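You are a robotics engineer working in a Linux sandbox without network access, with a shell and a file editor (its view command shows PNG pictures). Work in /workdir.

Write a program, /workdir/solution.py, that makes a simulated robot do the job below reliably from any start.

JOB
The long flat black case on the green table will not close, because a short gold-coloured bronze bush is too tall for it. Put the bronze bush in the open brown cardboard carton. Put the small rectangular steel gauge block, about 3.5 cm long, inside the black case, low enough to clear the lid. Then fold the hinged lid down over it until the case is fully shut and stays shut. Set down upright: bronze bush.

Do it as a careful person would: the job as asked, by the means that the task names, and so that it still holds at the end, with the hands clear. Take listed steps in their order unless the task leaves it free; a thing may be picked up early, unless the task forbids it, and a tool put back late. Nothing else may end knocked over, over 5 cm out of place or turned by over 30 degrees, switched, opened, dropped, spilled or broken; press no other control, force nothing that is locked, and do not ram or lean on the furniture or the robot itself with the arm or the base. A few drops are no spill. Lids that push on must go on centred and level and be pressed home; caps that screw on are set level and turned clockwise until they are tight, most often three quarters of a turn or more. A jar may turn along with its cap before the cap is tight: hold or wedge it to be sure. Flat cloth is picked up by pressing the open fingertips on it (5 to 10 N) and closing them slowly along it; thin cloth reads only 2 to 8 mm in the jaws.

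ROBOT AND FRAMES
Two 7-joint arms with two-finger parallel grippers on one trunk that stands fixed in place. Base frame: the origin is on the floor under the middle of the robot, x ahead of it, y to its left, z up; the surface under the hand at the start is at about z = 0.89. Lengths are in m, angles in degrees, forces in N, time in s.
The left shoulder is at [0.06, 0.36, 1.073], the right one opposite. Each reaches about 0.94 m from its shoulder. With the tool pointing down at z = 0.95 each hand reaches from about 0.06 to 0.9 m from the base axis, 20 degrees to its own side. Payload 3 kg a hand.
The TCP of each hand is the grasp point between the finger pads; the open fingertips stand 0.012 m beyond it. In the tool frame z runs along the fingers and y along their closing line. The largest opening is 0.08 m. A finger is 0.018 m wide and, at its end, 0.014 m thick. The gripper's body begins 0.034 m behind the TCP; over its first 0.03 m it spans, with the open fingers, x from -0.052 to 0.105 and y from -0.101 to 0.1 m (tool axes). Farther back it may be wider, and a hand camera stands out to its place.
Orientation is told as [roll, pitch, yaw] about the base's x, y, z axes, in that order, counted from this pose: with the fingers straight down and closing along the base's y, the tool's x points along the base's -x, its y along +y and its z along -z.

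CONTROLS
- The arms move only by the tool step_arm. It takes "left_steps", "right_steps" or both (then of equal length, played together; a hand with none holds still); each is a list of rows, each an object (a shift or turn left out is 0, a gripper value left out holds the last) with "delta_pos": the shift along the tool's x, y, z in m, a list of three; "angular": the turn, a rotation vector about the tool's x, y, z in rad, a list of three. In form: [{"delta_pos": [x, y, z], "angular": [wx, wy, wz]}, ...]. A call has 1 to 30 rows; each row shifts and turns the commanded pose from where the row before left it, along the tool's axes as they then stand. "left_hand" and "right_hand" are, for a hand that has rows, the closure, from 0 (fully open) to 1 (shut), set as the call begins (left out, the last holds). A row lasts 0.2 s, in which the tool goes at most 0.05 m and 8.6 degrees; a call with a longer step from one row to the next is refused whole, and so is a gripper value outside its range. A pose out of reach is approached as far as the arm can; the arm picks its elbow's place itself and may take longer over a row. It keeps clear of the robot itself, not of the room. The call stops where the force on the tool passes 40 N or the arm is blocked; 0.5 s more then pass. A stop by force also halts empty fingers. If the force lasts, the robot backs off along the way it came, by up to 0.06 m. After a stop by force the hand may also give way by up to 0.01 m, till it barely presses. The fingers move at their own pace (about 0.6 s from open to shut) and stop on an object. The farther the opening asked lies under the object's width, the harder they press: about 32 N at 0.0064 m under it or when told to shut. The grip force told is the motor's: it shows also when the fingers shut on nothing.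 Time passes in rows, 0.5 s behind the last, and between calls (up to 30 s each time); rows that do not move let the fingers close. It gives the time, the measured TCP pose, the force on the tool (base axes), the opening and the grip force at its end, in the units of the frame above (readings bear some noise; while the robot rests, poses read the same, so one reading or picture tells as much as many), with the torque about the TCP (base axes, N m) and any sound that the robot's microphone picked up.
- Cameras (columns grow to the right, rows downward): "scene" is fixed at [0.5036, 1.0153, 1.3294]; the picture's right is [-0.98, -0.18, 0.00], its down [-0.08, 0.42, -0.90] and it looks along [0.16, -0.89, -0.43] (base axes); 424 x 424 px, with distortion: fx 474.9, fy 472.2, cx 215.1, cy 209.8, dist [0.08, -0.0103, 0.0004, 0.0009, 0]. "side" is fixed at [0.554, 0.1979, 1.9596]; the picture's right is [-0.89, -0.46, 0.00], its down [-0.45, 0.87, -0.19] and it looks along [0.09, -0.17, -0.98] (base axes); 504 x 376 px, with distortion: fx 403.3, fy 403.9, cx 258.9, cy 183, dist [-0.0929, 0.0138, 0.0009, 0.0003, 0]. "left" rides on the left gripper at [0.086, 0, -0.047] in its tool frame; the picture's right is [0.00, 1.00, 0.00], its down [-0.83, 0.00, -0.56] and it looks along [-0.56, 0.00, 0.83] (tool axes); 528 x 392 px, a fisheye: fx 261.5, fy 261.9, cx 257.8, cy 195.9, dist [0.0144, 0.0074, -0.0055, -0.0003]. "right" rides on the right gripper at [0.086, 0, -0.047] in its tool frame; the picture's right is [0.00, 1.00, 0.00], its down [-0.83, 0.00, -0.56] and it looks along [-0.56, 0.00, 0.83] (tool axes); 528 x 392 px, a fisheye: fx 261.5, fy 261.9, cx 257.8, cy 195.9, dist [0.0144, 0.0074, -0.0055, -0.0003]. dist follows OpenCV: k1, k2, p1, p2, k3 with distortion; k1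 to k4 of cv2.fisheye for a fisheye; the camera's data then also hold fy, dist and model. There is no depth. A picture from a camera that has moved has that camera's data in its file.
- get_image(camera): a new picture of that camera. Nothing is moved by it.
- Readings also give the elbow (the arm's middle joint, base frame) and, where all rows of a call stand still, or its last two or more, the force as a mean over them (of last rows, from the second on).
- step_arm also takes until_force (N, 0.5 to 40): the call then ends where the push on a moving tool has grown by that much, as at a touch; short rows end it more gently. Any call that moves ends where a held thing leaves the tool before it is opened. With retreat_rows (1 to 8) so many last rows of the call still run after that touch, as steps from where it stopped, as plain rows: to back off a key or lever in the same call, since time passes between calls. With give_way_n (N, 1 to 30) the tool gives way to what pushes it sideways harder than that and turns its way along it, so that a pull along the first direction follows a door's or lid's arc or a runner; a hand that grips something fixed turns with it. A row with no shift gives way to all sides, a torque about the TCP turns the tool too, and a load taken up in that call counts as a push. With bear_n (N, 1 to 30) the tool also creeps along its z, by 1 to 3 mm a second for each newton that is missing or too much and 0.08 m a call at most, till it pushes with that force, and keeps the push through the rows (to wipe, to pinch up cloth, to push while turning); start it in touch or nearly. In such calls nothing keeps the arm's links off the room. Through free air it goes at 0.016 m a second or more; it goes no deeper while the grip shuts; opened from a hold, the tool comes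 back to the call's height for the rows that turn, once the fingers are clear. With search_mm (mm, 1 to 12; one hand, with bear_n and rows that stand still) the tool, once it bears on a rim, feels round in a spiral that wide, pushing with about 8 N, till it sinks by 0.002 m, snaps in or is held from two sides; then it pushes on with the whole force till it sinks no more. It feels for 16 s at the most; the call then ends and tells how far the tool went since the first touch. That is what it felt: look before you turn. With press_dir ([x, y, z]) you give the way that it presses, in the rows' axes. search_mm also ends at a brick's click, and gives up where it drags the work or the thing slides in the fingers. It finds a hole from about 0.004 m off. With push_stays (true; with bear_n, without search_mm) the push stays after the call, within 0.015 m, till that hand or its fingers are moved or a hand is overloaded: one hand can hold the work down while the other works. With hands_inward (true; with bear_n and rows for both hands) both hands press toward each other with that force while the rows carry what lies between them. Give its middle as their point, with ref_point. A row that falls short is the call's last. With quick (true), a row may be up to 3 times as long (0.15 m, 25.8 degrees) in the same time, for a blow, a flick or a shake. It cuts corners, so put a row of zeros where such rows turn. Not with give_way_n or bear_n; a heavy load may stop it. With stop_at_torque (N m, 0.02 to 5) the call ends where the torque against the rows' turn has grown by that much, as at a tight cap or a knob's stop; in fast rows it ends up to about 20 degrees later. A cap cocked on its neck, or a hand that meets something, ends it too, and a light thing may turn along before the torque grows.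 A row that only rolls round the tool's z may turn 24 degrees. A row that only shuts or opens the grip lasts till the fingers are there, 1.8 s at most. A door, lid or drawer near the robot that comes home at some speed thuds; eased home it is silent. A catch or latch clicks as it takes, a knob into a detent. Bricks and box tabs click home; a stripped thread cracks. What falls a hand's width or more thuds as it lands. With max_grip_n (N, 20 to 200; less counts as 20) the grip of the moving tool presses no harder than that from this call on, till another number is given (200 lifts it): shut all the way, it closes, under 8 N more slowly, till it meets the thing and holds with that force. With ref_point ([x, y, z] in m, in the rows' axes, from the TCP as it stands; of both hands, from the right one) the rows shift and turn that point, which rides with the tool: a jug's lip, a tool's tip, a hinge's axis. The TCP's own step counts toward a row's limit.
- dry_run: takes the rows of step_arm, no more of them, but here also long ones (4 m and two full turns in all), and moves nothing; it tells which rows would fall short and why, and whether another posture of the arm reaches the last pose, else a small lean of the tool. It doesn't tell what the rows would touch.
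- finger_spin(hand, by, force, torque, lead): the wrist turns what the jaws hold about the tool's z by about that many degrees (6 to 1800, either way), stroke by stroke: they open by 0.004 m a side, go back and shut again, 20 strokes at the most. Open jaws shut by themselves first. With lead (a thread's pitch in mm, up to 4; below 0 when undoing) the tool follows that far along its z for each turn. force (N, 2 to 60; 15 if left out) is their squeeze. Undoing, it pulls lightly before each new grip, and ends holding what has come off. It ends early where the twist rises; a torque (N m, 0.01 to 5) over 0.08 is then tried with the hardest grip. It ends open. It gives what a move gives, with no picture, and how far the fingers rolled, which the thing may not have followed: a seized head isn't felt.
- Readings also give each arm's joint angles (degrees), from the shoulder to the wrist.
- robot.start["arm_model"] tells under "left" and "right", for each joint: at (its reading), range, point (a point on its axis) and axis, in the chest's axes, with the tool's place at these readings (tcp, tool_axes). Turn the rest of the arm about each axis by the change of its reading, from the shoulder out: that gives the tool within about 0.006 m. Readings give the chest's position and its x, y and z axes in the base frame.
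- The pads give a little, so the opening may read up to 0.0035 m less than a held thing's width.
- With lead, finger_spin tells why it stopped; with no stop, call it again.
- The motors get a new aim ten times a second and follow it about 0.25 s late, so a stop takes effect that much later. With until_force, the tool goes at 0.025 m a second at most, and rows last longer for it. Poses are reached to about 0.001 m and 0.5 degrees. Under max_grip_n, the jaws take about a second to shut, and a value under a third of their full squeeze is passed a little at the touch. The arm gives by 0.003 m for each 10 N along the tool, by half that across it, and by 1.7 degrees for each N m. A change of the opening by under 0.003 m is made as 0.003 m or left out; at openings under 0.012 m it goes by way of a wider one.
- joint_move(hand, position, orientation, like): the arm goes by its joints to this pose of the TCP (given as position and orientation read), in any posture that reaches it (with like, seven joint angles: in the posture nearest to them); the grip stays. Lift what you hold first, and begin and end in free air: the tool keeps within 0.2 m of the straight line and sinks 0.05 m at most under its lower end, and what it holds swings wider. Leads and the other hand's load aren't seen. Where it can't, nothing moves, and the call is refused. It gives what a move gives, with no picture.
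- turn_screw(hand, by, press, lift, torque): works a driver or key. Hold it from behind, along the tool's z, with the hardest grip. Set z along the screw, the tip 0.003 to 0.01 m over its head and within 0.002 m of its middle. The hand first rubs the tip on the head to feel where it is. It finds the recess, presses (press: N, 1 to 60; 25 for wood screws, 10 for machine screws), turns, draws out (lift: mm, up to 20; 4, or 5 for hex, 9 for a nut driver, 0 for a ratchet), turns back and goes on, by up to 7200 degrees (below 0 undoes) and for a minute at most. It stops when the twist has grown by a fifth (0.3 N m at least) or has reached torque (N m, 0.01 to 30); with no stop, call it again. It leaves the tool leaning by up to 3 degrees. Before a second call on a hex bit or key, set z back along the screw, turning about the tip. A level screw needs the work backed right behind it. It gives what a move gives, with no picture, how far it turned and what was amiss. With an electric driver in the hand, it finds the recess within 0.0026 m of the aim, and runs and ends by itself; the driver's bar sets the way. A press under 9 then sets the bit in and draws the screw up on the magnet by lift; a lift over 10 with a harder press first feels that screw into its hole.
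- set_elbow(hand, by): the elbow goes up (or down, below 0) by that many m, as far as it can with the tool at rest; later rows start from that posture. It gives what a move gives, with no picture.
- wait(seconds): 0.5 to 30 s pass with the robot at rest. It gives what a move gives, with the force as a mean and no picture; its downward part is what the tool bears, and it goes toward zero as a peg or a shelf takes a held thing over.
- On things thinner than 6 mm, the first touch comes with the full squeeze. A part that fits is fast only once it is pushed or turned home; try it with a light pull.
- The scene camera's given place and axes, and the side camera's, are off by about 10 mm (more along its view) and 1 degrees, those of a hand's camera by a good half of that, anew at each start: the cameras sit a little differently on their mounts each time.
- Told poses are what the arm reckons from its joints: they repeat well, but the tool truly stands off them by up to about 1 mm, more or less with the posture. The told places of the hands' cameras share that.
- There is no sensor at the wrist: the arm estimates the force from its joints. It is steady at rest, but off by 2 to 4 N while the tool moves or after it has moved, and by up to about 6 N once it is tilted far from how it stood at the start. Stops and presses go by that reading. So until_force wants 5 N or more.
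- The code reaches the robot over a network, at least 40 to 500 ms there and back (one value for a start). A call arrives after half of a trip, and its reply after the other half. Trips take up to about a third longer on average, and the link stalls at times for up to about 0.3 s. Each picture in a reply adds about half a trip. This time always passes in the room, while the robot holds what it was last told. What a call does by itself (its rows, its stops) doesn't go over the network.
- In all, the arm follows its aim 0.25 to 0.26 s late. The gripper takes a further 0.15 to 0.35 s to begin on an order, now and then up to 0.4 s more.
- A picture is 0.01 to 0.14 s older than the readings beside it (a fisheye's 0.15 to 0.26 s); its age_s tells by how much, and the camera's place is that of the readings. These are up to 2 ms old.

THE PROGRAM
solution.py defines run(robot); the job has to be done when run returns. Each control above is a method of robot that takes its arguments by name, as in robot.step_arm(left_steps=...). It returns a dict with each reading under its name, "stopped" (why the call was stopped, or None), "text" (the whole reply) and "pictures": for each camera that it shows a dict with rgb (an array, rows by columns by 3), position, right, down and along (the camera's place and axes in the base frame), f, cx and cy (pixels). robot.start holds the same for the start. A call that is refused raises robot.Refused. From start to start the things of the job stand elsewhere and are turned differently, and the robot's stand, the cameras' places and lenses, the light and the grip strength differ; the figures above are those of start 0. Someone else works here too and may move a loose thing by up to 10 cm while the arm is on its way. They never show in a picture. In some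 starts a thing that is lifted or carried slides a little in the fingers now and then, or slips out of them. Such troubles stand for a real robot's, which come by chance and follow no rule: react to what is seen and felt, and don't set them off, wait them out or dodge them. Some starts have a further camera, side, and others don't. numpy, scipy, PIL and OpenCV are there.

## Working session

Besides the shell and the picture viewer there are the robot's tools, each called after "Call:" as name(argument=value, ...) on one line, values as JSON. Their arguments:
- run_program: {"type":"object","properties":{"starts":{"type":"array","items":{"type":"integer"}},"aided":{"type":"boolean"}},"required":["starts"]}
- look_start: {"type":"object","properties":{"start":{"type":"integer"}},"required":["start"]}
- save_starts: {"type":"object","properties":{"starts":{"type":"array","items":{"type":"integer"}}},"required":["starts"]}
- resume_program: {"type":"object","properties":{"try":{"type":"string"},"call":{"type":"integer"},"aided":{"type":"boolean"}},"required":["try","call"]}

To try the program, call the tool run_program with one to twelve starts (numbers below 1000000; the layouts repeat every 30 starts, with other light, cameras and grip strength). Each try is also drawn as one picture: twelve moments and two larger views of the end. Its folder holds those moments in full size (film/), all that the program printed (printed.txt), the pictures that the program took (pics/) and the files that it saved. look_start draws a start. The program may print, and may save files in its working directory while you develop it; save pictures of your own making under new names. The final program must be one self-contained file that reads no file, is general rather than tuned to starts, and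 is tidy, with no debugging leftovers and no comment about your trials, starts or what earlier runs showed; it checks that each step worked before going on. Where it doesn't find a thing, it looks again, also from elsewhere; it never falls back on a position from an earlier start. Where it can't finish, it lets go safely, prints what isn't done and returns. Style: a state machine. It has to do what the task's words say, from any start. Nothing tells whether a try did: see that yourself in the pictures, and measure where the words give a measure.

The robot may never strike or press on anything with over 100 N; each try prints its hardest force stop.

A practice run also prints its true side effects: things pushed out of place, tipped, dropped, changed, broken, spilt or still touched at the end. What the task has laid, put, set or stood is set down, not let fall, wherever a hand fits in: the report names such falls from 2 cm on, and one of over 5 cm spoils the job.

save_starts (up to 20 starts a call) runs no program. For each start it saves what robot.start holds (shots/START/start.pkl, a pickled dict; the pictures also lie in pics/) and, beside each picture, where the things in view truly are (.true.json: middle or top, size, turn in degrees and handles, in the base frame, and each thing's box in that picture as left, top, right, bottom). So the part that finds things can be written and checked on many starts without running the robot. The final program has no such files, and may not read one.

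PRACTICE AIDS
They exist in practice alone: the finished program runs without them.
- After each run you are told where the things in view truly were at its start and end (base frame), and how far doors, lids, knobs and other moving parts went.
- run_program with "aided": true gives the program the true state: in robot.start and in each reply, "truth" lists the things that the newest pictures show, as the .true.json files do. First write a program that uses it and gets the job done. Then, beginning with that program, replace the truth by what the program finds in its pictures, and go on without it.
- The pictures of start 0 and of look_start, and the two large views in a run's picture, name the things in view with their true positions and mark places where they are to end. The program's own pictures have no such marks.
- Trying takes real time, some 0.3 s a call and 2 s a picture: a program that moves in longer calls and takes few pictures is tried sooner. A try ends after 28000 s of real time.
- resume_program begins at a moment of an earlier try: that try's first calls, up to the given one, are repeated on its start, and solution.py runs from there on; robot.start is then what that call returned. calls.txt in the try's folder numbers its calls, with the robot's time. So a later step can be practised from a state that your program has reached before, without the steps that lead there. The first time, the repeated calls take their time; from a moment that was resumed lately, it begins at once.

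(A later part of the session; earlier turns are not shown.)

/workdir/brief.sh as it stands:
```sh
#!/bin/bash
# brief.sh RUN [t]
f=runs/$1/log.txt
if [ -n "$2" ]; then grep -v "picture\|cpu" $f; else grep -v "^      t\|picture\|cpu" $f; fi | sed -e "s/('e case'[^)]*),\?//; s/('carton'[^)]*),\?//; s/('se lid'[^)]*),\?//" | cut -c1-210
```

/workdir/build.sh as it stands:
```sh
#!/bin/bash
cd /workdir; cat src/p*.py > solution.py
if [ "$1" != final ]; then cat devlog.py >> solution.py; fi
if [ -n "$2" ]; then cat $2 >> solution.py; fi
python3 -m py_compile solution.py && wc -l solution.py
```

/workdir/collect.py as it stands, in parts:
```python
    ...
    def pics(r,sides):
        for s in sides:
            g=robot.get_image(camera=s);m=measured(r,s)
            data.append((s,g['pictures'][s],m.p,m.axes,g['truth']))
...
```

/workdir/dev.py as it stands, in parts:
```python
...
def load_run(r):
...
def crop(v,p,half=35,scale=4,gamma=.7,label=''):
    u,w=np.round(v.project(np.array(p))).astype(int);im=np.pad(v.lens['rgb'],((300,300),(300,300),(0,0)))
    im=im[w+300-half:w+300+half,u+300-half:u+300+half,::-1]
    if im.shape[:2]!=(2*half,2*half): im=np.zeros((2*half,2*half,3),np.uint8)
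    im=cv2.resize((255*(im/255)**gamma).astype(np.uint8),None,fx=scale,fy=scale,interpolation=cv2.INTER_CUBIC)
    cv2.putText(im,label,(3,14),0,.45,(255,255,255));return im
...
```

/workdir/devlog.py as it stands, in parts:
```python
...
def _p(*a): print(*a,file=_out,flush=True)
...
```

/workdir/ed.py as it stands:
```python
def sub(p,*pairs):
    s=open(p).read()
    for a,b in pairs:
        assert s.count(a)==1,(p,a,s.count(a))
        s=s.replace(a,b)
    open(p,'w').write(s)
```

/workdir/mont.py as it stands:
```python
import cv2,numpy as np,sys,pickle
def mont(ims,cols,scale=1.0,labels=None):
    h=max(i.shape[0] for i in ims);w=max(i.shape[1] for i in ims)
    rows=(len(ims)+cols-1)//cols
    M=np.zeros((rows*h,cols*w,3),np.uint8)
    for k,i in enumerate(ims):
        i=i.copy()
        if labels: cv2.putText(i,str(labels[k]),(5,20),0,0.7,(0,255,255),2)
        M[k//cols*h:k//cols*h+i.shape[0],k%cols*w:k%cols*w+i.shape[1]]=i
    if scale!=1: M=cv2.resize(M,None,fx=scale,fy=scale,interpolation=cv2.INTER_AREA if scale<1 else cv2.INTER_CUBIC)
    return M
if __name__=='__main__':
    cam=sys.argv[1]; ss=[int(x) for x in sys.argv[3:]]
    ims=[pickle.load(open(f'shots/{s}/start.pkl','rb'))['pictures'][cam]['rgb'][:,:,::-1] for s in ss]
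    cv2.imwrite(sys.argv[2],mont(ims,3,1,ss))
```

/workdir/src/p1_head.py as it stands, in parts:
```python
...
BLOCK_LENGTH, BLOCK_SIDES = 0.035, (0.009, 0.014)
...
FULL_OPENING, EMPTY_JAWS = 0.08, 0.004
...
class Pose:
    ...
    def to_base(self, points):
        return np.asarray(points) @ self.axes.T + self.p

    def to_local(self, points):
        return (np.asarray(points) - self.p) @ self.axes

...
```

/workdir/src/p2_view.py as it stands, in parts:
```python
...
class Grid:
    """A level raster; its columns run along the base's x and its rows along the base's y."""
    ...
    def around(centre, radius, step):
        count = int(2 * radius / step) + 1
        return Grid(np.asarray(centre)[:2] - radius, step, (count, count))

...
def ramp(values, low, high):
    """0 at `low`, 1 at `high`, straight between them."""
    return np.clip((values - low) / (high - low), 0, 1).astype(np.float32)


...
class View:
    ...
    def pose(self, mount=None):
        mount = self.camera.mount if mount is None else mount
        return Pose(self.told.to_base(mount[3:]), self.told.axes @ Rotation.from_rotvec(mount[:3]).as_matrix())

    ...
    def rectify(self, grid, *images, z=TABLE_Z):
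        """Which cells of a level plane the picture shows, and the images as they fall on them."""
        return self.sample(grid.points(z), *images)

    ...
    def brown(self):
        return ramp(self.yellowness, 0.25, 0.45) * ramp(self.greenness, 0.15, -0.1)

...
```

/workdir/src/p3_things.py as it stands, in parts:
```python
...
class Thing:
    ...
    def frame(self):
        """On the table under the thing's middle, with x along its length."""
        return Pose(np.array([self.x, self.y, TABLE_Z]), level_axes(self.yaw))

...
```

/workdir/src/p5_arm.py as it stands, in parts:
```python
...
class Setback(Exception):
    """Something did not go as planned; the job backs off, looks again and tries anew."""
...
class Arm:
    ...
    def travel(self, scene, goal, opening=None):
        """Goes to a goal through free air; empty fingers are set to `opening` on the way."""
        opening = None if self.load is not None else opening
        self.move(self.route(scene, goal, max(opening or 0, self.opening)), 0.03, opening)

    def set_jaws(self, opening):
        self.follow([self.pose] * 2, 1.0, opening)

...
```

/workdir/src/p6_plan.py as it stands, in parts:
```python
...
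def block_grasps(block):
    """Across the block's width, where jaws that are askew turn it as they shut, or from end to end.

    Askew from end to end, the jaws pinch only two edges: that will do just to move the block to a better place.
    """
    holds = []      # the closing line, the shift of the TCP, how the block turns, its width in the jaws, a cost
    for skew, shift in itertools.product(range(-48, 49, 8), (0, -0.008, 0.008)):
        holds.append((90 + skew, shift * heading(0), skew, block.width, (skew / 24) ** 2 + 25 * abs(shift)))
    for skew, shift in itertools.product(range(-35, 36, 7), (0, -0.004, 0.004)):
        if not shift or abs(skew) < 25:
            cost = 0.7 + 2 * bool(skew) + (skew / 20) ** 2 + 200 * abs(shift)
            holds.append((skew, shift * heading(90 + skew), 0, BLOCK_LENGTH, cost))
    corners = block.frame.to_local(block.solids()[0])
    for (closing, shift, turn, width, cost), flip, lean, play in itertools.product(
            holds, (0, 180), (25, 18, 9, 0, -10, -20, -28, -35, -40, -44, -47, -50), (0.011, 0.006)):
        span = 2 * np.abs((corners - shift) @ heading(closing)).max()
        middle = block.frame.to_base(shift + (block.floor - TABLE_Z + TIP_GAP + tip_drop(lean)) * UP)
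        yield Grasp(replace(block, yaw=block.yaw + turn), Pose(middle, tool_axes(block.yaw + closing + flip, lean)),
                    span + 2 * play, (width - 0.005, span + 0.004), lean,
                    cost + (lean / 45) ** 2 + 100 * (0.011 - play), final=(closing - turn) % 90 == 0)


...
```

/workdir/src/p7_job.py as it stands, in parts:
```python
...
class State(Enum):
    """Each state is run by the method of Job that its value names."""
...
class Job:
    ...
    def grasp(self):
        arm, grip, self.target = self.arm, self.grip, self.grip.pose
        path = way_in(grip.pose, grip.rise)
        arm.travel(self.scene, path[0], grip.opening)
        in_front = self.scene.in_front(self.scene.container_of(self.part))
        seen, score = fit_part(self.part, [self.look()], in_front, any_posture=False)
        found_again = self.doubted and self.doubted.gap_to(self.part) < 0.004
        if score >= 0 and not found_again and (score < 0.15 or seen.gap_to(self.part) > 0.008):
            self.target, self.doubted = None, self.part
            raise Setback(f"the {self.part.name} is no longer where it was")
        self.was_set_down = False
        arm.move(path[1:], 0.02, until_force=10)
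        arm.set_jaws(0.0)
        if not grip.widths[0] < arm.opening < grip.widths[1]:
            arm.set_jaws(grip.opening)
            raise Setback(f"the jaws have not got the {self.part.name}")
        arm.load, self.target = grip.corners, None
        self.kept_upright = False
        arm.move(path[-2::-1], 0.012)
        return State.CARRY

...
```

```bash
cd /workdir && python3 - <<'EOF'
from ed import sub
sub('src/p6_plan.py',("(width - 0.005, span + 0.004), lean,","(min(width, BLOCK_LENGTH) - 0.005, span + 0.004), lean,"))
sub('src/p6_plan.py',("(min(width, BLOCK_LENGTH) - 0.005, span + 0.004), lean,","(width - 0.008, span + 0.008), lean,"))
sub('src/p7_job.py',("if not grip.widths[0] < arm.opening < grip.widths[1]:","if not max(grip.widths[0], EMPTY_JAWS) < arm.opening < grip.widths[1]:"))
EOF
cat > exp5.py <<'EOF'


_carry0=Job.carry;_done=[]
def _carry(self):
    if _done: return _carry0(self)
    _done.append(1);rng=np.random.default_rng(int(abs(self.robot.start['right_position'][0])*1e5+abs(self.robot.start['left_position'][1])*1e4))
    arm,S=self.arm,self.scene;mode=int(rng.integers(4))
    if mode==0: p=S.case.frame.to_base((rng.uniform(-.05,.05),0.037,0.075))
    elif mode==1: p=S.case.frame.to_base((rng.uniform(-.05,.05),0.057,0.075))
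    else:
        c=S.carton;loc=c.frame.to_local(S.case.frame.p);q=np.clip(loc[:2],(-.12,-.085),(.12,.085))
        q[1]=np.sign(q[1])*(0.085-0.012 if mode==2 else 0.085+0.007);p=c.frame.to_base((*q,0.11))
    _p('DROP mode',mode,p);print('mode',mode)
    arm.travel(S,Pose(p,arm.pose.axes));arm.load=None;arm.set_jaws(0.04);arm.set_jaws(0.0)
    raise Setback('test drop')
Job.carry=_carry
_fin=Job.finish_step
def _f(self):
    _fin(self);return State.END
Job.finish_step=_f
EOF
./build.sh dev exp5.py
```

```text
1862 solution.py
```

Call:
run_program(starts=[32,35,39,44,47,50,52,59], aided=true)

```text
start 32: the program ran to its end; ended at 336 s after 125 calls; force stops 0; side effects: none; picture: runs/019_start32/film.png
truly, at the start (base frame, m): bronze bush middle [0.659, -0.015, 0.906], turned 90.0 degrees; parts carton top [0.665, 0.399, 0.893], turned 158.0 degrees; gauge block middle [0.787, 0.173, 0.897], turned 106.0 degrees; gauge case top [0.659, -0.015, 0.894], turned 93.0 degrees; gauge case lid middle [0.664, -0.084, 0.955], turned to 105.0 degrees (shut 0.0, open 105.0); open parts carton middle [0.665, 0.399, 0.92], turned 158.0 degrees; marker pen middle [0.759, 0.366, 0.902], turned -179.0 degrees; red clipboard middle [0.559, -0.263, 0.896], turned 84.0 degrees; job list sheet middle [0.559, -0.275, 0.893], its own corners [[0.441, -0.4, 0.893], [0.65, -0.42, 0.893], [0.677, -0.151, 0.893], [0.468, -0.131, 0.893]], 100% lying open; red clipboard clip middle [0.573, -0.132, 0.901], turned to -0.0 degrees (shut 0.0, open 28.0); packing list sheet middle [0.86, -0.292, 0.89], its own corners [[0.943, -0.135, 0.89], [0.73, -0.173, 0.891], [0.778, -0.448, 0.89], [0.991, -0.41, 0.89]], 100% lying open; black gauge case middle [0.659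, -0.015, 0.899], turned 93.0 degrees; stores slip middle [0.859, -0.048, 0.89], its own corners [[0.912, -0.096, 0.89], [0.896, 0.013, 0.89], [0.807, 0.0, 0.89], [0.823, -0.109, 0.89]], 100% lying open; lid middle [1.051, -0.071, 1.09], turned 90.0 degrees
truly, at the end (base frame, m): bronze bush middle [0.628, 0.382, 0.905], turned 127.0 degrees; parts carton top [0.666, 0.399, 0.893], turned 158.0 degrees; gauge block middle [0.787, 0.173, 0.897], turned 106.0 degrees; gauge case top [0.66, -0.016, 0.894], turned 93.0 degrees; gauge case lid middle [0.664, -0.085, 0.955], turned to 105.0 degrees (shut 0.0, open 105.0)
truly, parts that move: gauge case lid turns from 0 (shut) to 105 (open) degrees: 105 at the start, 105 to 105 on the way, 105 at the end; red clipboard clip turns from 0 (shut) to 28 (open) degrees: -0 at the start, -0 to -0 on the way, -0 at the end
mode 2
carry: test drop
grasp: the hand was stopped on its way
carry: the part has slipped out of the fingers
Not done: the gauge block is not in the case; the case is not shut.
t 336.4 pictures 46 surveys 1

start 35: the program ran to its end; ended at 201 s after 71 calls; force stops 0; side effects: none; picture: runs/019_start35/film.png
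truly, at the start (base frame, m): bronze bush middle [0.659, -0.065, 0.906], turned 90.0 degrees; parts carton top [0.62, 0.244, 0.893], turned -90.0 degrees; gauge block middle [0.833, 0.116, 0.897], turned 20.0 degrees; gauge case top [0.659, -0.065, 0.894], turned 93.0 degrees; gauge case lid middle [0.664, -0.134, 0.955], turned to 105.0 degrees (shut 0.0, open 105.0); red clipboard clip middle [0.573, -0.182, 0.901], turned to -0.0 degrees (shut 0.0, open 28.0); red clipboard middle [0.559, -0.313, 0.896], turned 84.0 degrees; job list sheet middle [0.559, -0.325, 0.893], its own corners [[0.441, -0.45, 0.893], [0.65, -0.47, 0.893], [0.677, -0.201, 0.893], [0.468, -0.181, 0.893]], 100% lying open; black gauge case middle [0.659, -0.065, 0.899], turned 93.0 degrees; open parts carton middle [0.62, 0.244, 0.92], turned -90.0 degrees; marker pen middle [0.615, 0.344, 0.902], turned -67.0 degrees; packing list sheet middle [0.86, -0.342, 0.89], its own corners [[0.943, -0.185, 0.89], [0.73, -0.223, 0.891], [0.778, -0.498, 0.89], [0.991, -0.46, 0.89]], 100% lying open; stores slip middle [0.859, -0.098, 0.89], its own corners [[0.912, -0.146, 0.89], [0.896, -0.037, 0.89], [0.807, -0.05, 0.89], [0.823, -0.159, 0.89]], 100% lying open
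truly, at the end (base frame, m): bronze bush middle [0.618, 0.197, 0.905], turned 77.0 degrees; parts carton top [0.619, 0.244, 0.893], turned -90.0 degrees; gauge block middle [0.833, 0.116, 0.897], turned 20.0 degrees; gauge case top [0.659, -0.065, 0.894], turned 93.0 degrees; gauge case lid middle [0.664, -0.134, 0.955], turned to 105.0 degrees (shut 0.0, open 105.0); job list sheet middle [0.559, -0.325, 0.893], its own corners [[0.441, -0.45, 0.893], [0.65, -0.47, 0.893], [0.677, -0.201, 0.893], [0.468, -0.181, 0.893]], 100% lying open; red clipboard middle [0.559, -0.313, 0.896], turned 84.0 degrees; marker pen middle [0.614, 0.344, 0.902], turned -67.0 degrees
truly, parts that move: gauge case lid turns from 0 (shut) to 105 (open) degrees: 105 at the start, 105 to 105 on the way, 105 at the end; red clipboard clip turns from 0 (shut) to 28 (open) degrees: -0 at the start, -0 to -0 on the way, -0 at the end
mode 3
carry: test drop
Not done: the gauge block is not in the case; the case is not shut.
t 201.2 pictures 25 surveys 1

start 39: the program ran to its end; ended at 302 s after 112 calls; force stops 0; side effects: none; picture: runs/019_start39/film.png
truly, at the start (base frame, m): bronze bush middle [0.659, -0.065, 0.906], turned 90.0 degrees; parts carton top [0.635, 0.398, 0.893], turned -161.0 degrees; gauge block middle [0.864, 0.148, 0.897], turned -90.0 degrees; gauge case top [0.659, -0.065, 0.894], turned 93.0 degrees; gauge case lid middle [0.664, -0.134, 0.955], turned to 105.0 degrees (shut 0.0, open 105.0); red clipboard clip middle [0.573, -0.182, 0.901], turned to -0.0 degrees (shut 0.0, open 28.0); red clipboard middle [0.559, -0.313, 0.896], turned 84.0 degrees; job list sheet middle [0.559, -0.325, 0.893], its own corners [[0.441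, -0.45, 0.893], [0.65, -0.47, 0.893], [0.677, -0.201, 0.893], [0.468, -0.181, 0.893]], 100% lying open; open parts carton middle [0.635, 0.398, 0.92], turned -161.0 degrees; black gauge case middle [0.659, -0.065, 0.899], turned 93.0 degrees; marker pen middle [0.728, 0.435, 0.902], turned -138.0 degrees; packing list sheet middle [0.86, -0.342, 0.89], its own corners [[0.943, -0.185, 0.89], [0.73, -0.223, 0.891], [0.778, -0.498, 0.89], [0.991, -0.46, 0.89]], 100% lying open; stores slip middle [0.859, -0.098, 0.89], its own corners [[0.912, -0.146, 0.89], [0.896, -0.037, 0.89], [0.807, -0.05, 0.89], [0.823, -0.159, 0.89]], 100% lying open
truly, at the end (base frame, m): bronze bush middle [0.585, 0.383, 0.905], turned 83.0 degrees; parts carton top [0.635, 0.398, 0.893], turned -161.0 degrees; gauge block middle [0.864, 0.148, 0.897], turned -90.0 degrees; gauge case top [0.659, -0.065, 0.894], turned 93.0 degrees; gauge case lid middle [0.664, -0.134, 0.955], turned to 105.0 degrees (shut 0.0, open 105.0); job list sheet middle [0.559, -0.325, 0.893], its own corners [[0.441, -0.45, 0.893], [0.65, -0.47, 0.893], [0.677, -0.201, 0.893], [0.468, -0.181, 0.893]], 100% lying open; open parts carton middle [0.635, 0.398, 0.92], turned -161.0 degrees; red clipboard middle [0.559, -0.313, 0.896], turned 84.0 degrees
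truly, parts that move: gauge case lid turns from 0 (shut) to 105 (open) degrees: 105 at the start, 105 to 105 on the way, 105 at the end; red clipboard clip turns from 0 (shut) to 28 (open) degrees: -0 at the start, -0 to -0 on the way, -0 at the end
mode 0
carry: test drop
Not done: the gauge block is not in the case; the case is not shut.
t 302.3 pictures 39 surveys 1

start 44: the program ran to its end; ended at 372 s after 120 calls; force stops 0; side effects: none; picture: runs/019_start44/film.png
truly, at the start (base frame, m): bronze bush middle [0.659, -0.065, 0.906], turned 90.0 degrees; parts carton top [0.565, 0.281, 0.893], turned -74.0 degrees; gauge block middle [0.714, 0.044, 0.897], turned -129.0 degrees; gauge case top [0.659, -0.065, 0.894], turned 93.0 degrees; gauge case lid middle [0.664, -0.134, 0.955], turned to 105.0 degrees (shut 0.0, open 105.0); job list sheet middle [0.559, -0.325, 0.893], its own corners [[0.441, -0.45, 0.893], [0.65, -0.47, 0.893], [0.677, -0.201, 0.893], [0.468, -0.181, 0.893]], 100% lying open; red clipboard middle [0.559, -0.313, 0.896], turned 84.0 degrees; open parts carton middle [0.565, 0.281, 0.92], turned -74.0 degrees; red clipboard clip middle [0.573, -0.182, 0.901], turned to -0.0 degrees (shut 0.0, open 28.0); marker pen middle [0.533, 0.376, 0.902], turned -51.0 degrees; black gauge case middle [0.659, -0.065, 0.899], turned 93.0 degrees; packing list sheet middle [0.86, -0.342, 0.89], its own corners [[0.943, -0.185, 0.89], [0.73, -0.223, 0.891], [0.778, -0.498, 0.89], [0.991, -0.46, 0.89]], 100% lying open; stores slip middle [0.859, -0.098, 0.89], its own corners [[0.912, -0.146, 0.89], [0.896, -0.037, 0.89], [0.807, -0.05, 0.89], [0.823, -0.159, 0.89]], 100% lying open
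truly, at the end (base frame, m): bronze bush middle [0.576, 0.235, 0.905], turned 161.0 degrees; parts carton top [0.565, 0.281, 0.893], turned -74.0 degrees; gauge block middle [0.715, 0.042, 0.897], turned -129.0 degrees; gauge case top [0.659, -0.065, 0.894], turned 93.0 degrees; gauge case lid middle [0.664, -0.134, 0.955], turned to 105.0 degrees (shut 0.0, open 105.0); marker pen middle [0.533, 0.376, 0.902], turned -51.0 degrees; job list sheet middle [0.559, -0.325, 0.893], its own corners [[0.441, -0.45, 0.893], [0.65, -0.47, 0.893], [0.677, -0.201, 0.893], [0.468, -0.181, 0.893]], 100% lying open; red clipboard middle [0.559, -0.313, 0.896], turned 84.0 degrees; open parts carton middle [0.565, 0.281, 0.92], turned -74.0 degrees
truly, parts that move: gauge case lid turns from 0 (shut) to 105 (open) degrees: 105 at the start, 105 to 105 on the way, 105 at the end; red clipboard clip turns from 0 (shut) to 28 (open) degrees: -0 at the start, -0 to -0 on the way, -0 at the end
mode 1
carry: test drop
grasp: the hand was stopped on its way
Not done: the gauge block is not in the case; the case is not shut.
t 371.7 pictures 36 surveys 1

start 47: the program ran to its end; ended at 205 s after 70 calls; force stops 0; side effects: none; picture: runs/019_start47/film.png
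truly, at the start (base frame, m): bronze bush middle [0.659, -0.065, 0.906], turned 90.0 degrees; parts carton top [0.646, 0.429, 0.893], turned -73.0 degrees; gauge block middle [0.719, 0.208, 0.897], turned -95.0 degrees; gauge case top [0.659, -0.065, 0.894], turned 93.0 degrees; gauge case lid middle [0.664, -0.134, 0.955], turned to 105.0 degrees (shut 0.0, open 105.0); red clipboard clip middle [0.573, -0.182, 0.901], turned to -0.0 degrees (shut 0.0, open 28.0); red clipboard middle [0.559, -0.312, 0.896], turned 84.0 degrees; job list sheet middle [0.559, -0.325, 0.893], its own corners [[0.441, -0.449, 0.893], [0.65, -0.47, 0.893], [0.677, -0.201, 0.893], [0.468, -0.181, 0.893]], 100% lying open; black gauge case middle [0.659, -0.065, 0.899], turned 93.0 degrees; open parts carton middle [0.646, 0.429, 0.92], turned -73.0 degrees; marker pen middle [0.612, 0.523, 0.902], turned -50.0 degrees; packing list sheet middle [0.861, -0.341, 0.89], its own corners [[0.943, -0.185, 0.89], [0.73, -0.223, 0.891], [0.778, -0.497, 0.89], [0.991, -0.46, 0.89]], 100% lying open
truly, at the end (base frame, m): bronze bush middle [0.666, 0.387, 0.905], turned -92.0 degrees; parts carton top [0.646, 0.429, 0.893], turned -73.0 degrees; gauge block middle [0.719, 0.208, 0.897], turned -95.0 degrees; gauge case top [0.659, -0.065, 0.894], turned 93.0 degrees; gauge case lid middle [0.664, -0.134, 0.955], turned to 105.0 degrees (shut 0.0, open 105.0); marker pen middle [0.612, 0.523, 0.902], turned -50.0 degrees; open parts carton middle [0.646, 0.429, 0.92], turned -73.0 degrees; job list sheet middle [0.559, -0.325, 0.893], its own corners [[0.441, -0.449, 0.893], [0.65, -0.47, 0.893], [0.677, -0.201, 0.893], [0.468, -0.181, 0.893]], 100% lying open; red clipboard middle [0.559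, -0.312, 0.896], turned 84.0 degrees
truly, parts that move: gauge case lid turns from 0 (shut) to 105 (open) degrees: 105 at the start, 105 to 105 on the way, 105 at the end; red clipboard clip turns from 0 (shut) to 28 (open) degrees: -0 at the start, -0 to -0 on the way, -0 at the end
mode 1
carry: test drop
Not done: the gauge block is not in the case; the case is not shut.
t 204.5 pictures 25 surveys 1

start 50: the program ran to its end; ended at 174 s after 54 calls; force stops 0; side effects: none; picture: runs/019_start50/film.png
truly, at the start (base frame, m): bronze bush middle [0.659, -0.065, 0.906], turned 90.0 degrees; parts carton top [0.6, 0.42, 0.893], turned -49.0 degrees; gauge block middle [0.822, 0.111, 0.897], turned 39.0 degrees; gauge case top [0.659, -0.065, 0.894], turned 93.0 degrees; gauge case lid middle [0.664, -0.134, 0.955], turned to 105.0 degrees (shut 0.0, open 105.0); red clipboard clip middle [0.573, -0.182, 0.901], turned to -0.0 degrees (shut 0.0, open 28.0); red clipboard middle [0.559, -0.312, 0.896], turned 84.0 degrees; job list sheet middle [0.559, -0.325, 0.893], its own corners [[0.441, -0.449, 0.893], [0.65, -0.47, 0.893], [0.677, -0.201, 0.893], [0.468, -0.181, 0.893]], 100% lying open; black gauge case middle [0.659, -0.065, 0.899], turned 93.0 degrees; open parts carton middle [0.6, 0.42, 0.92], turned -49.0 degrees; marker pen middle [0.53, 0.492, 0.902], turned -26.0 degrees; packing list sheet middle [0.861, -0.341, 0.89], its own corners [[0.943, -0.185, 0.89], [0.73, -0.223, 0.891], [0.778, -0.497, 0.89], [0.991, -0.46, 0.89]], 100% lying open; stores slip middle [0.859, -0.098, 0.89], its own corners [[0.912, -0.146, 0.89], [0.896, -0.037, 0.89], [0.807, -0.049, 0.89], [0.823, -0.158, 0.89]], 100% lying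 open; lid middle [1.051, -0.12, 1.09], turned 90.0 degrees
truly, at the end (base frame, m): bronze bush middle [0.629, 0.382, 0.905], turned 80.0 degrees; parts carton top [0.6, 0.42, 0.893], turned -49.0 degrees; gauge block middle [0.822, 0.111, 0.897], turned 39.0 degrees; gauge case top [0.66, -0.064, 0.894], turned 93.0 degrees; gauge case lid middle [0.665, -0.133, 0.955], turned to 104.9 degrees (shut 0.0, open 105.0); marker pen middle [0.53, 0.492, 0.902], turned -26.0 degrees; open parts carton middle [0.6, 0.42, 0.92], turned -49.0 degrees; job list sheet middle [0.559, -0.325, 0.893], its own corners [[0.441, -0.449, 0.893], [0.65, -0.47, 0.893], [0.677, -0.201, 0.893], [0.468, -0.181, 0.893]], 100% lying open; red clipboard middle [0.559, -0.312, 0.896], turned 84.0 degrees
truly, parts that move: gauge case lid turns from 0 (shut) to 105 (open) degrees: 105 at the start, 104.9 to 105 on the way, 104.9 at the end; red clipboard clip turns from 0 (shut) to 28 (open) degrees: -0 at the start, -0 to -0 on the way, -0 at the end
mode 0
carry: test drop
Not done: the gauge block is not in the case; the case is not shut.
t 173.4 pictures 20 surveys 1

start 52: the program ran to its end; ended at 383 s after 120 calls; force stops 0; side effects: none; picture: runs/019_start52/film.png
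truly, at the start (base frame, m): bronze bush middle [0.659, -0.115, 0.906], turned 90.0 degrees; parts carton top [0.763, 0.36, 0.893], turned 85.0 degrees; gauge block middle [0.71, -0.018, 0.897], turned 80.0 degrees; gauge case top [0.659, -0.115, 0.894], turned 93.0 degrees; gauge case lid middle [0.664, -0.184, 0.955], turned to 105.0 degrees (shut 0.0, open 105.0); red clipboard clip middle [0.573, -0.232, 0.901], turned to -0.0 degrees (shut 0.0, open 28.0); red clipboard middle [0.559, -0.362, 0.896], turned 84.0 degrees; job list sheet middle [0.559, -0.375, 0.893], its own corners [[0.441, -0.499, 0.893], [0.65, -0.52, 0.893], [0.677, -0.251, 0.893], [0.468, -0.231, 0.893]], 100% lying open; black gauge case middle [0.659, -0.115, 0.899], turned 93.0 degrees; marker pen middle [0.759, 0.26, 0.902], turned 108.0 degrees; open parts carton middle [0.763, 0.36, 0.92], turned 85.0 degrees
truly, at the end (base frame, m): bronze bush middle [0.763, 0.412, 0.905], turned 105.0 degrees; parts carton top [0.763, 0.36, 0.893], turned 85.0 degrees; gauge block middle [0.71, -0.018, 0.897], turned 80.0 degrees; gauge case top [0.659, -0.115, 0.894], turned 93.0 degrees; gauge case lid middle [0.664, -0.184, 0.955], turned to 105.0 degrees (shut 0.0, open 105.0); job list sheet middle [0.559, -0.375, 0.893], its own corners [[0.441, -0.499, 0.893], [0.65, -0.52, 0.893], [0.677, -0.251, 0.893], [0.468, -0.231, 0.893]], 100% lying open; red clipboard middle [0.559, -0.362, 0.896], turned 84.0 degrees
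truly, parts that move: gauge case lid turns from 0 (shut) to 105 (open) degrees: 105 at the start, 105 to 105 on the way, 105 at the end; red clipboard clip turns from 0 (shut) to 28 (open) degrees: -0 at the start, -0 to -0 on the way, -0 at the end
mode 2
carry: test drop
Not done: the gauge block is not in the case; the case is not shut.
t 382.6 pictures 43 surveys 1

start 59: the program ran to its end; ended at 1105 s after 403 calls; force stops 0; side effects: bronze bush was dropped, not set down; bronze bush was let fall 8 cm into its place; picture: runs/019_start59/film.png
truly, at the start (base frame, m): bronze bush middle [0.659, -0.065, 0.906], turned 90.0 degrees; parts carton top [0.56, 0.383, 0.893], turned 90.0 degrees; gauge block middle [0.76, 0.067, 0.897], turned 3.0 degrees; gauge case top [0.659, -0.065, 0.894], turned 93.0 degrees; gauge case lid middle [0.664, -0.134, 0.955], turned to 105.0 degrees (shut 0.0, open 105.0); marker pen middle [0.565, 0.283, 0.902], turned 113.0 degrees; job list sheet middle [0.559, -0.325, 0.893], its own corners [[0.441, -0.45, 0.893], [0.65, -0.47, 0.893], [0.677, -0.201, 0.893], [0.468, -0.181, 0.893]], 100% lying open; red clipboard middle [0.559, -0.313, 0.896], turned 84.0 degrees; open parts carton middle [0.56, 0.383, 0.92], turned 90.0 degrees; red clipboard clip middle [0.573, -0.182, 0.901], turned to -0.0 degrees (shut 0.0, open 28.0); black gauge case middle [0.659, -0.065, 0.899], turned 93.0 degrees; packing list sheet middle [0.86, -0.342, 0.89], its own corners [[0.943, -0.185, 0.89], [0.73, -0.223, 0.891], [0.778, -0.498, 0.89], [0.991, -0.46, 0.89]], 100% lying open
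truly, at the end (base frame, m): bronze bush middle [0.612, 0.264, 0.905], turned -144.0 degrees; parts carton top [0.56, 0.383, 0.893], turned 90.0 degrees; gauge block middle [0.76, 0.067, 0.897], turned 3.0 degrees; gauge case top [0.659, -0.065, 0.894], turned 93.0 degrees; gauge case lid middle [0.664, -0.134, 0.955], turned to 105.0 degrees (shut 0.0, open 105.0); open parts carton middle [0.56, 0.383, 0.92], turned 90.0 degrees; job list sheet middle [0.559, -0.325, 0.893], its own corners [[0.441, -0.45, 0.893], [0.65, -0.47, 0.893], [0.677, -0.201, 0.893], [0.468, -0.181, 0.893]], 100% lying open; red clipboard middle [0.559, -0.313, 0.896], turned 84.0 degrees
truly, parts that move: gauge case lid turns from 0 (shut) to 105 (open) degrees: 105 at the start, 105 to 105 on the way, 105 at the end; red clipboard clip turns from 0 (shut) to 28 (open) degrees: -0 at the start, -0 to -0 on the way, -0 at the end
grasp: the bronze bush is no longer where it was
grasp: the part has slipped out of the fingers
mode 2
carry: test drop
Not done: the bronze bush is not standing in the carton; the gauge block is not in the case; the case is not shut.
t 1105.4 pictures 173 surveys 9
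```

```bash
cd /workdir && cat > b2.sh <<'EOF'
#!/bin/bash
# very condensed log: b2.sh RUN [bush|block]
./brief.sh $1 | sed "s/\(search \[([^)]*)\).*/\1/; s/'//g; s/    truth/ T/" | if [ "$2" = bush ]; then sed 's/( block, [^)]*),\?//'; elif [ "$2" = block ]; then sed 's/(e bush, [^)]*),\?//'; else cat; fi | tr '\n' ' ' | sed 's/ \+/ /g; s/ step [0-9]//g; s/\(INSPECT\|SURVEY\|GRASP\)/\n\1/g; s/search //g; s/Setback//g; s/Case\[[^]]*\] Carton\[[^]]*\]//g' | cut -c1-260; echo
EOF
chmod +x b2.sh; for r in 32 44 52; do echo == $r; ./b2.sh 019_start$r bush | tail -n +5; done; echo == 59;  ./b2.sh 019_start59 bush | sed -n 8,16p
```

```text
== 32
INSPECT [(Bush[0.7802, 0.3434, 53.75, 0.893, 0.0, 0.0], 0.59) T [(e bush, [0.78, 0.344, 0.905], -132.0, 180), ] 
INSPECT [(Bush[0.7795, 0.3442, 10.0, 0.893, 1.0, 0.0], 0.65) T [(e bush, [0.78, 0.344, 0.905], -132.0, 180), ] TELL_ENDS PLAN 
GRASP grip left [0.7795 0.3442 0.919 ] closing 110 lean 0->0 open 0.047 skew 0 cost 5.56 direct False confirm Bush[0.7788, 0.3445, 167.0699, 0.893, 1.0, -1.0] 0.64 !! (the hand was stopped on its way) RECOVER 
INSPECT [(Bush[0.7794, 0.3445, 13.75, 0.893, 1.0, 0.0], 0.68) T [(e bush, [0.78, 0.344, 0.905], -132.0, 180), ] TELL_ENDS PLAN 
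GRASP grip left [0.7794 0.3445 0.919 ] closing -70 lean 0->0 open 0.047 skew 0 cost 5.56 direct False confirm Bush[0.7805, 0.3449, 156.4219, 0.893, 1.0, -1.0] 0.63 CARRY !! (the part has slipped out of the fingers) RECOVER 
INSPECT [(Bush[0.6833, 0.0571, 126.25, 0.89, 0.0, 0.0], 0.93) T [(e bush, [0.683, 0.058, 0.902], -139.0, 89), ] 
INSPECT [(Bush[0.6824, 0.0582, 130.0, 0.89, 0.0, 0.0], 0.9) T [(e bush, [0.683, 0.058, 0.902], -139.0, 89), ] TELL_ENDS PLAN 
GRASP grip left [0.6819 0.0596 0.9066] closing -162 lean -50->18 open 0.055 skew -24 cost 2.36 direct True confirm Bush[0.682, 0.0582, 132.7561, 0.89, 0.0, 1.0] 0.88 CARRY SET_DOWN 
INSPECT [(Bush[0.627, 0.3818, 0.0, 0.893, 1.0, 0.0], 0.9) T [(e bush, [0.628, 0.382, 0.905], 127.0, 0), ] TELL_ENDS END 

== 44
INSPECT [(Bush[0.6637, 0.0586, 91.25, 0.89, 0.0, 0.0], 0.83) T [(e bush, [0.663, 0.058, 0.902], -10.0, 91), ] 
INSPECT [(Bush[0.6634, 0.0586, 92.5, 0.89, 0.0, 0.0], 0.85) T [(e bush, [0.663, 0.058, 0.902], -10.0, 91), ] TELL_ENDS PLAN 
GRASP grip right [0.6634 0.0571 0.9062] closing 179 lean 18->-50 open 0.047 skew 0 cost 0.58 direct False confirm Bush[0.6623, 0.0612, 90.4948, 0.89, 0.0, -1.0] 0.83 !! (the hand was stopped on its way) RECOVER 
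INSPECT [(Bush[0.6633, 0.0602, 87.5, 0.89, 0.0, 0.0], 0.82) T [(e bush, [0.663, 0.058, 0.902], -10.0, 91), ] TELL_ENDS PLAN 
GRASP grip right [0.6635 0.0588 0.9062] closing -169 lean 18->-50 open 0.051 skew 12 cost 1.03 direct False confirm Bush[0.6617, 0.0614, 93.0098, 0.89, 0.0, -1.0] 0.84 CARRY SET_DOWN 
INSPECT [(Bush[0.7209, -0.4327, 0.0, 0.89, 1.0, 0.0], 0.88) T [(e bush, [0.719, -0.434, 0.903], -103.0, 0), ] TELL_ENDS PLAN 
GRASP grip right [ 0.7209 -0.4327 0.9094] closing 0 lean -10->-10 open 0.047 skew 0 cost 0.11 direct True confirm Bush[0.7209, -0.4316, 135.3117, 0.89, 1.0, 1.0] 0.82 CARRY SET_DOWN 
INSPECT [(Bush[0.5759, 0.2345, 3.75, 0.893, 1.0, 0.0], 0.84) T [(e bush, [0.576, 0.235, 0.905], 161.0, 0), ] END 

== 52
INSPECT [(Bush[0.7014, 0.2477, 13.75, 0.893, 1.0, 0.0], 0.73) T [(e bush, [0.701, 0.248, 0.905], 81.0, 180), ] TELL_ENDS PLAN 
GRASP grip left [0.7014 0.2476 0.92 ] closing -80 lean 7->7 open 0.047 skew 0 cost 5.61 direct False confirm Bush[0.7014, 0.2484, 158.6167, 0.893, 1.0, -1.0] 0.89 CARRY SET_DOWN 
INSPECT [(Bush[0.5217, 0.2594, 12.5, 0.89, 1.0, 0.0], 0.84) T [(e bush, [0.52, 0.26, 0.903], 163.0, 180), ] TELL_ENDS PLAN 
GRASP grip right [0.5199 0.2601 0.9067] closing 70 lean 25->-45 open 0.047 skew 0 cost 0.42 direct False confirm Bush[0.5176, 0.2617, 163.4302, 0.89, 1.0, -1.0] 0.76 CARRY SET_DOWN 
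INSPECT [(Bush[0.5157, 0.2726, 21.25, 0.89, 0.0, 0.0], 0.85) T [(e bush, [0.514, 0.273, 0.902], 110.0, 90), ] TELL_ENDS PLAN 
GRASP grip left [0.5167 0.2729 0.9068] closing 110 lean -45->25 open 0.047 skew 0 cost 0.42 direct True confirm Bush[0.5146, 0.2726, 18.9436, 0.89, 0.0, 1.0] 0.84 CARRY SET_DOWN 
INSPECT [(Bush[0.7648, 0.412, 1.25, 0.893, 1.0, 0.0], 0.9) T [(e bush, [0.763, 0.412, 0.905], 105.0, 0), ] TELL_ENDS END 

== 59
INSPECT [(Bush[0.7102, -0.0497, 13.75, 0.894, 1.0, 0.0], 0.92) T [(e bush, [0.711, -0.049, 0.907], -38.0, 180), ] TELL_ENDS PLAN 
GRASP grip left [ 0.7102 -0.0478 0.9107] closing 0 lean 25->-45 open 0.047 skew 0 cost 0.42 direct False confirm Bush[0.7109, -0.0509, 34.8099, 0.894, 1.0, -1.0] 0.93 DROP mode 2 [0.6305 0.264 1. ] RECOVER 
INSPECT [(Bush[0.6115, 0.2632, 10.0, 0.893, 1.0, 0.0], 0.48) T [(e bush, [0.612, 0.264, 0.905], -144.0, 0), ] 
INSPECT [] T [(e bush, [0.612, 0.264, 0.905], -144.0, 0), ] 
INSPECT T [(e bush, [0.612, 0.264, 0.905], -144.0, 0), ] 
SURVEY [(Block[0.7587, 0.0671, 93.75, 0.89, 0.014], 0.79)  T [(e bush, [0.612, 0.264, 0.905], -144.0, 0), ] SEARCH [(Bush[0.6135, 0.2629, -26.25, 0.893, 0.0, 0.0], 0.64) 
INSPECT [(Bush[0.6229, 0.264, -3.75, 0.893, 0.0, 0.0], 0.13) T [(e bush, [0.612, 0.264, 0.905], -144.0, 0), ] 
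INSPECT [] T [(e bush, [0.612, 0.264, 0.905], -144.0, 0), ] 
INSPECT [(Bush[0.6327, 0.5541, 10.0, 0.89, 1.0, 0.0], 0.38) T [(e bush, [0.612, 0.264, 0.905], -144.0, 0), ] 
```

```bash
cd /workdir && cat > show.py <<'EOF'
import sys,re;sys.path.insert(0,'/workdir')
from dev import *
# show.py RUN x y half pics...
V,D=load_run(sys.argv[1]);p=(float(sys.argv[2]),float(sys.argv[3]),0.905);h=int(sys.argv[4])
ims=[crop(V[int(i)],p,h,190/h,label=i) for i in sys.argv[5:]]
while len(ims)%4 and len(ims)>4: ims.append(ims[0]*0)
cv2.imwrite('/tmp/a.png',np.vstack([np.hstack(ims[k:k+4]) for k in range(0,len(ims),4)]))
EOF
grep -n "picture\|DROP\|search" runs/019_start59/log.txt | awk '/DROP/{on=1} on' | head -24 | cut -c1-200;  ./b2.sh 019_start59 bush | grep "^INSPECT \[(Bush\[0.6[012][0-9]*, 0.26" | cut -c1-70 | tail -12
```

```text
120:DROP mode 2 [0.6305 0.264  1.    ]
129:    picture 25
131:    picture 26
132:    search [('Bush[0.6115, 0.2632, 10.0, 0.893, 1.0, 0.0]', 0.48), ('Bush[0.605, 0.2139, 0.0, 0.893, 1.0, 0.0]', -1.0), ('Bush[0.481, 0.1719, 0.0, 0.89, 1.0, 0.0]', -1.0)]
137:    picture 27
139:    picture 28
140:    search []
150:    picture 29
152:    picture 30
154:    picture 31
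157:    picture 32
159:    picture 33
161:    picture 34
162:    search [('Block[0.7587, 0.0671, 93.75, 0.89, 0.014]', 0.79), ('Block[0.6215, -0.5876, 61.25, 0.89, 0.014]', 0.53), ('Block[0.7164, -0.4256, 106.25, 0.89, 0.014]', 0.38)]
167:    search [('Bush[0.6135, 0.2629, -26.25, 0.893, 0.0, 0.0]', 0.64)]
171:    picture 35
173:    picture 36
174:    search [('Bush[0.6229, 0.264, -3.75, 0.893, 0.0, 0.0]', 0.13), ('Bush[0.5995, 0.1989, 0.0, 0.89, 1.0, 0.0]', -1.0), ('Bush[0.6415, 0.1989, 0.0, 0.89, 1.0, 0.0]', -1.0)]
179:    picture 37
181:    picture 38
182:    search []
187:    picture 39
189:    picture 40
190:    search [('Bush[0.6327, 0.5541, 10.0, 0.89, 1.0, 0.0]', 0.38), ('Bush[0.637, 0.4116, 91.25, 0.89, 0.0, 0.0]', 0.21), ('Bush[0.574, 0.552, 0.0, 0.893, 1.0, 0.0]', -1.0)]
INSPECT [(Bush[0.6115, 0.2632, 10.0, 0.893, 1.0, 0.0], 0.48) T [(e bus
INSPECT [(Bush[0.6229, 0.264, -3.75, 0.893, 0.0, 0.0], 0.13) T [(e bus
INSPECT [(Bush[0.6118, 0.2628, 133.75, 0.893, 0.0, 0.0], 0.3) T [(e bu
INSPECT [(Bush[0.6123, 0.2628, 18.75, 0.893, 1.0, 0.0], 0.25) T [(e bu
```

```bash
cd /workdir && python3 show.py 019_start59 0.612 0.264 110 25 26 35 36
```

```text
(no output)
```

View /tmp/a.png

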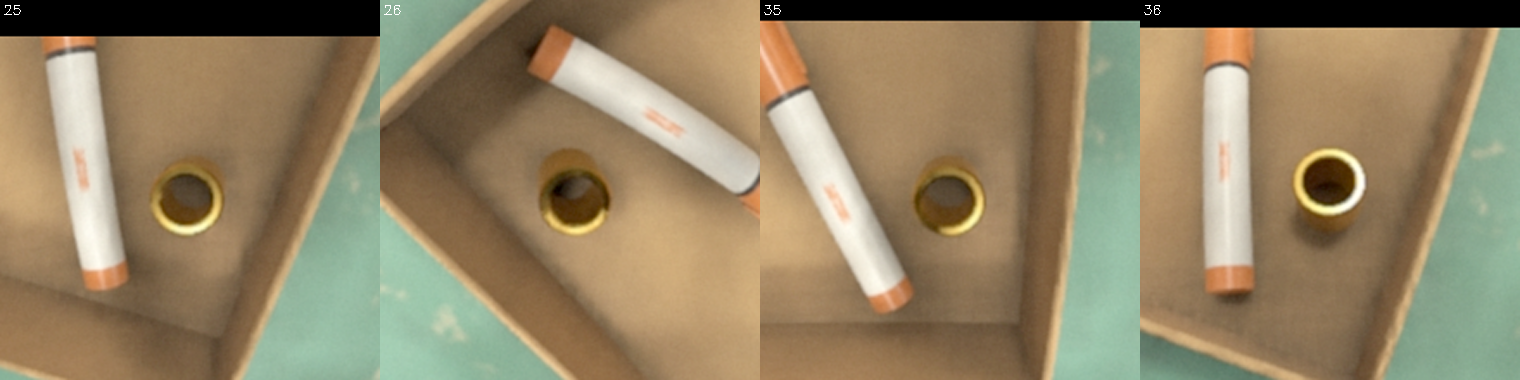

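```bash
cd /workdir && cat > /tmp/t.py <<'EOF'
import sys,re;sys.path.insert(0,'/workdir')
from dev import *
rows=[[],[],[]]
for r,i,p in (('019_start59',25,(0.612,0.264)),('019_start59',26,(0.612,0.264)),('019_start59',36,(0.612,0.264)),('019_start32',13,(0.78,0.344)),('019_start52',12,(0.701,0.248)),('011_start57',12,(0.8056,0.1856)),('011_start55',16,(0.635,0.245))):
    V,D=load_run(r);v=V[i];g=Grid.around(p,0.055,0.0005)
    seen,ye,gr,li,*rgb=v.rectify(g,v.yellowness,v.greenness,v.light,*np.moveaxis(v.lens['rgb'],-1,0),z=0.915)
    b=v.brown()>0.9;print(r,i,np.percentile(v.yellowness[b&v.usable],[5,50,90,99]).round(2),np.percentile(v.greenness[b&v.usable],[5,50,95]).round(2))
    rows[0].append(np.dstack(rgb[::-1]).astype(np.uint8));rows[1].append(cv2.applyColorMap(np.uint8(255*ramp(ye,0,1.6)),cv2.COLORMAP_JET));rows[2].append(cv2.applyColorMap(np.uint8(255*ramp(gr,-2,0.5)),cv2.COLORMAP_JET))
cv2.imwrite('/tmp/a.png',np.vstack([np.hstack(r) for r in rows]))
EOF
python3 /tmp/t.py
```

```text
019_start59 25 [0.49 0.55 0.64 1.07] [-1.09 -0.87 -0.77]
019_start59 26 [0.5  0.55 0.67 1.17] [-1.21 -0.85 -0.76]
019_start59 36 [0.47 0.54 0.6  1.24] [-1.13 -0.86 -0.75]
019_start32 13 [0.5  0.55 0.68 1.02] [-1.41 -1.04 -0.91]
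019_start52 12 [0.48 0.53 0.74 1.07] [-1.01 -0.61 -0.52]
011_start57 12 [0.49 0.54 0.69 0.99] [-1.18 -0.79 -0.7 ]
011_start55 16 [0.49 0.53 0.69 1.19] [-1.16 -0.76 -0.66]
```

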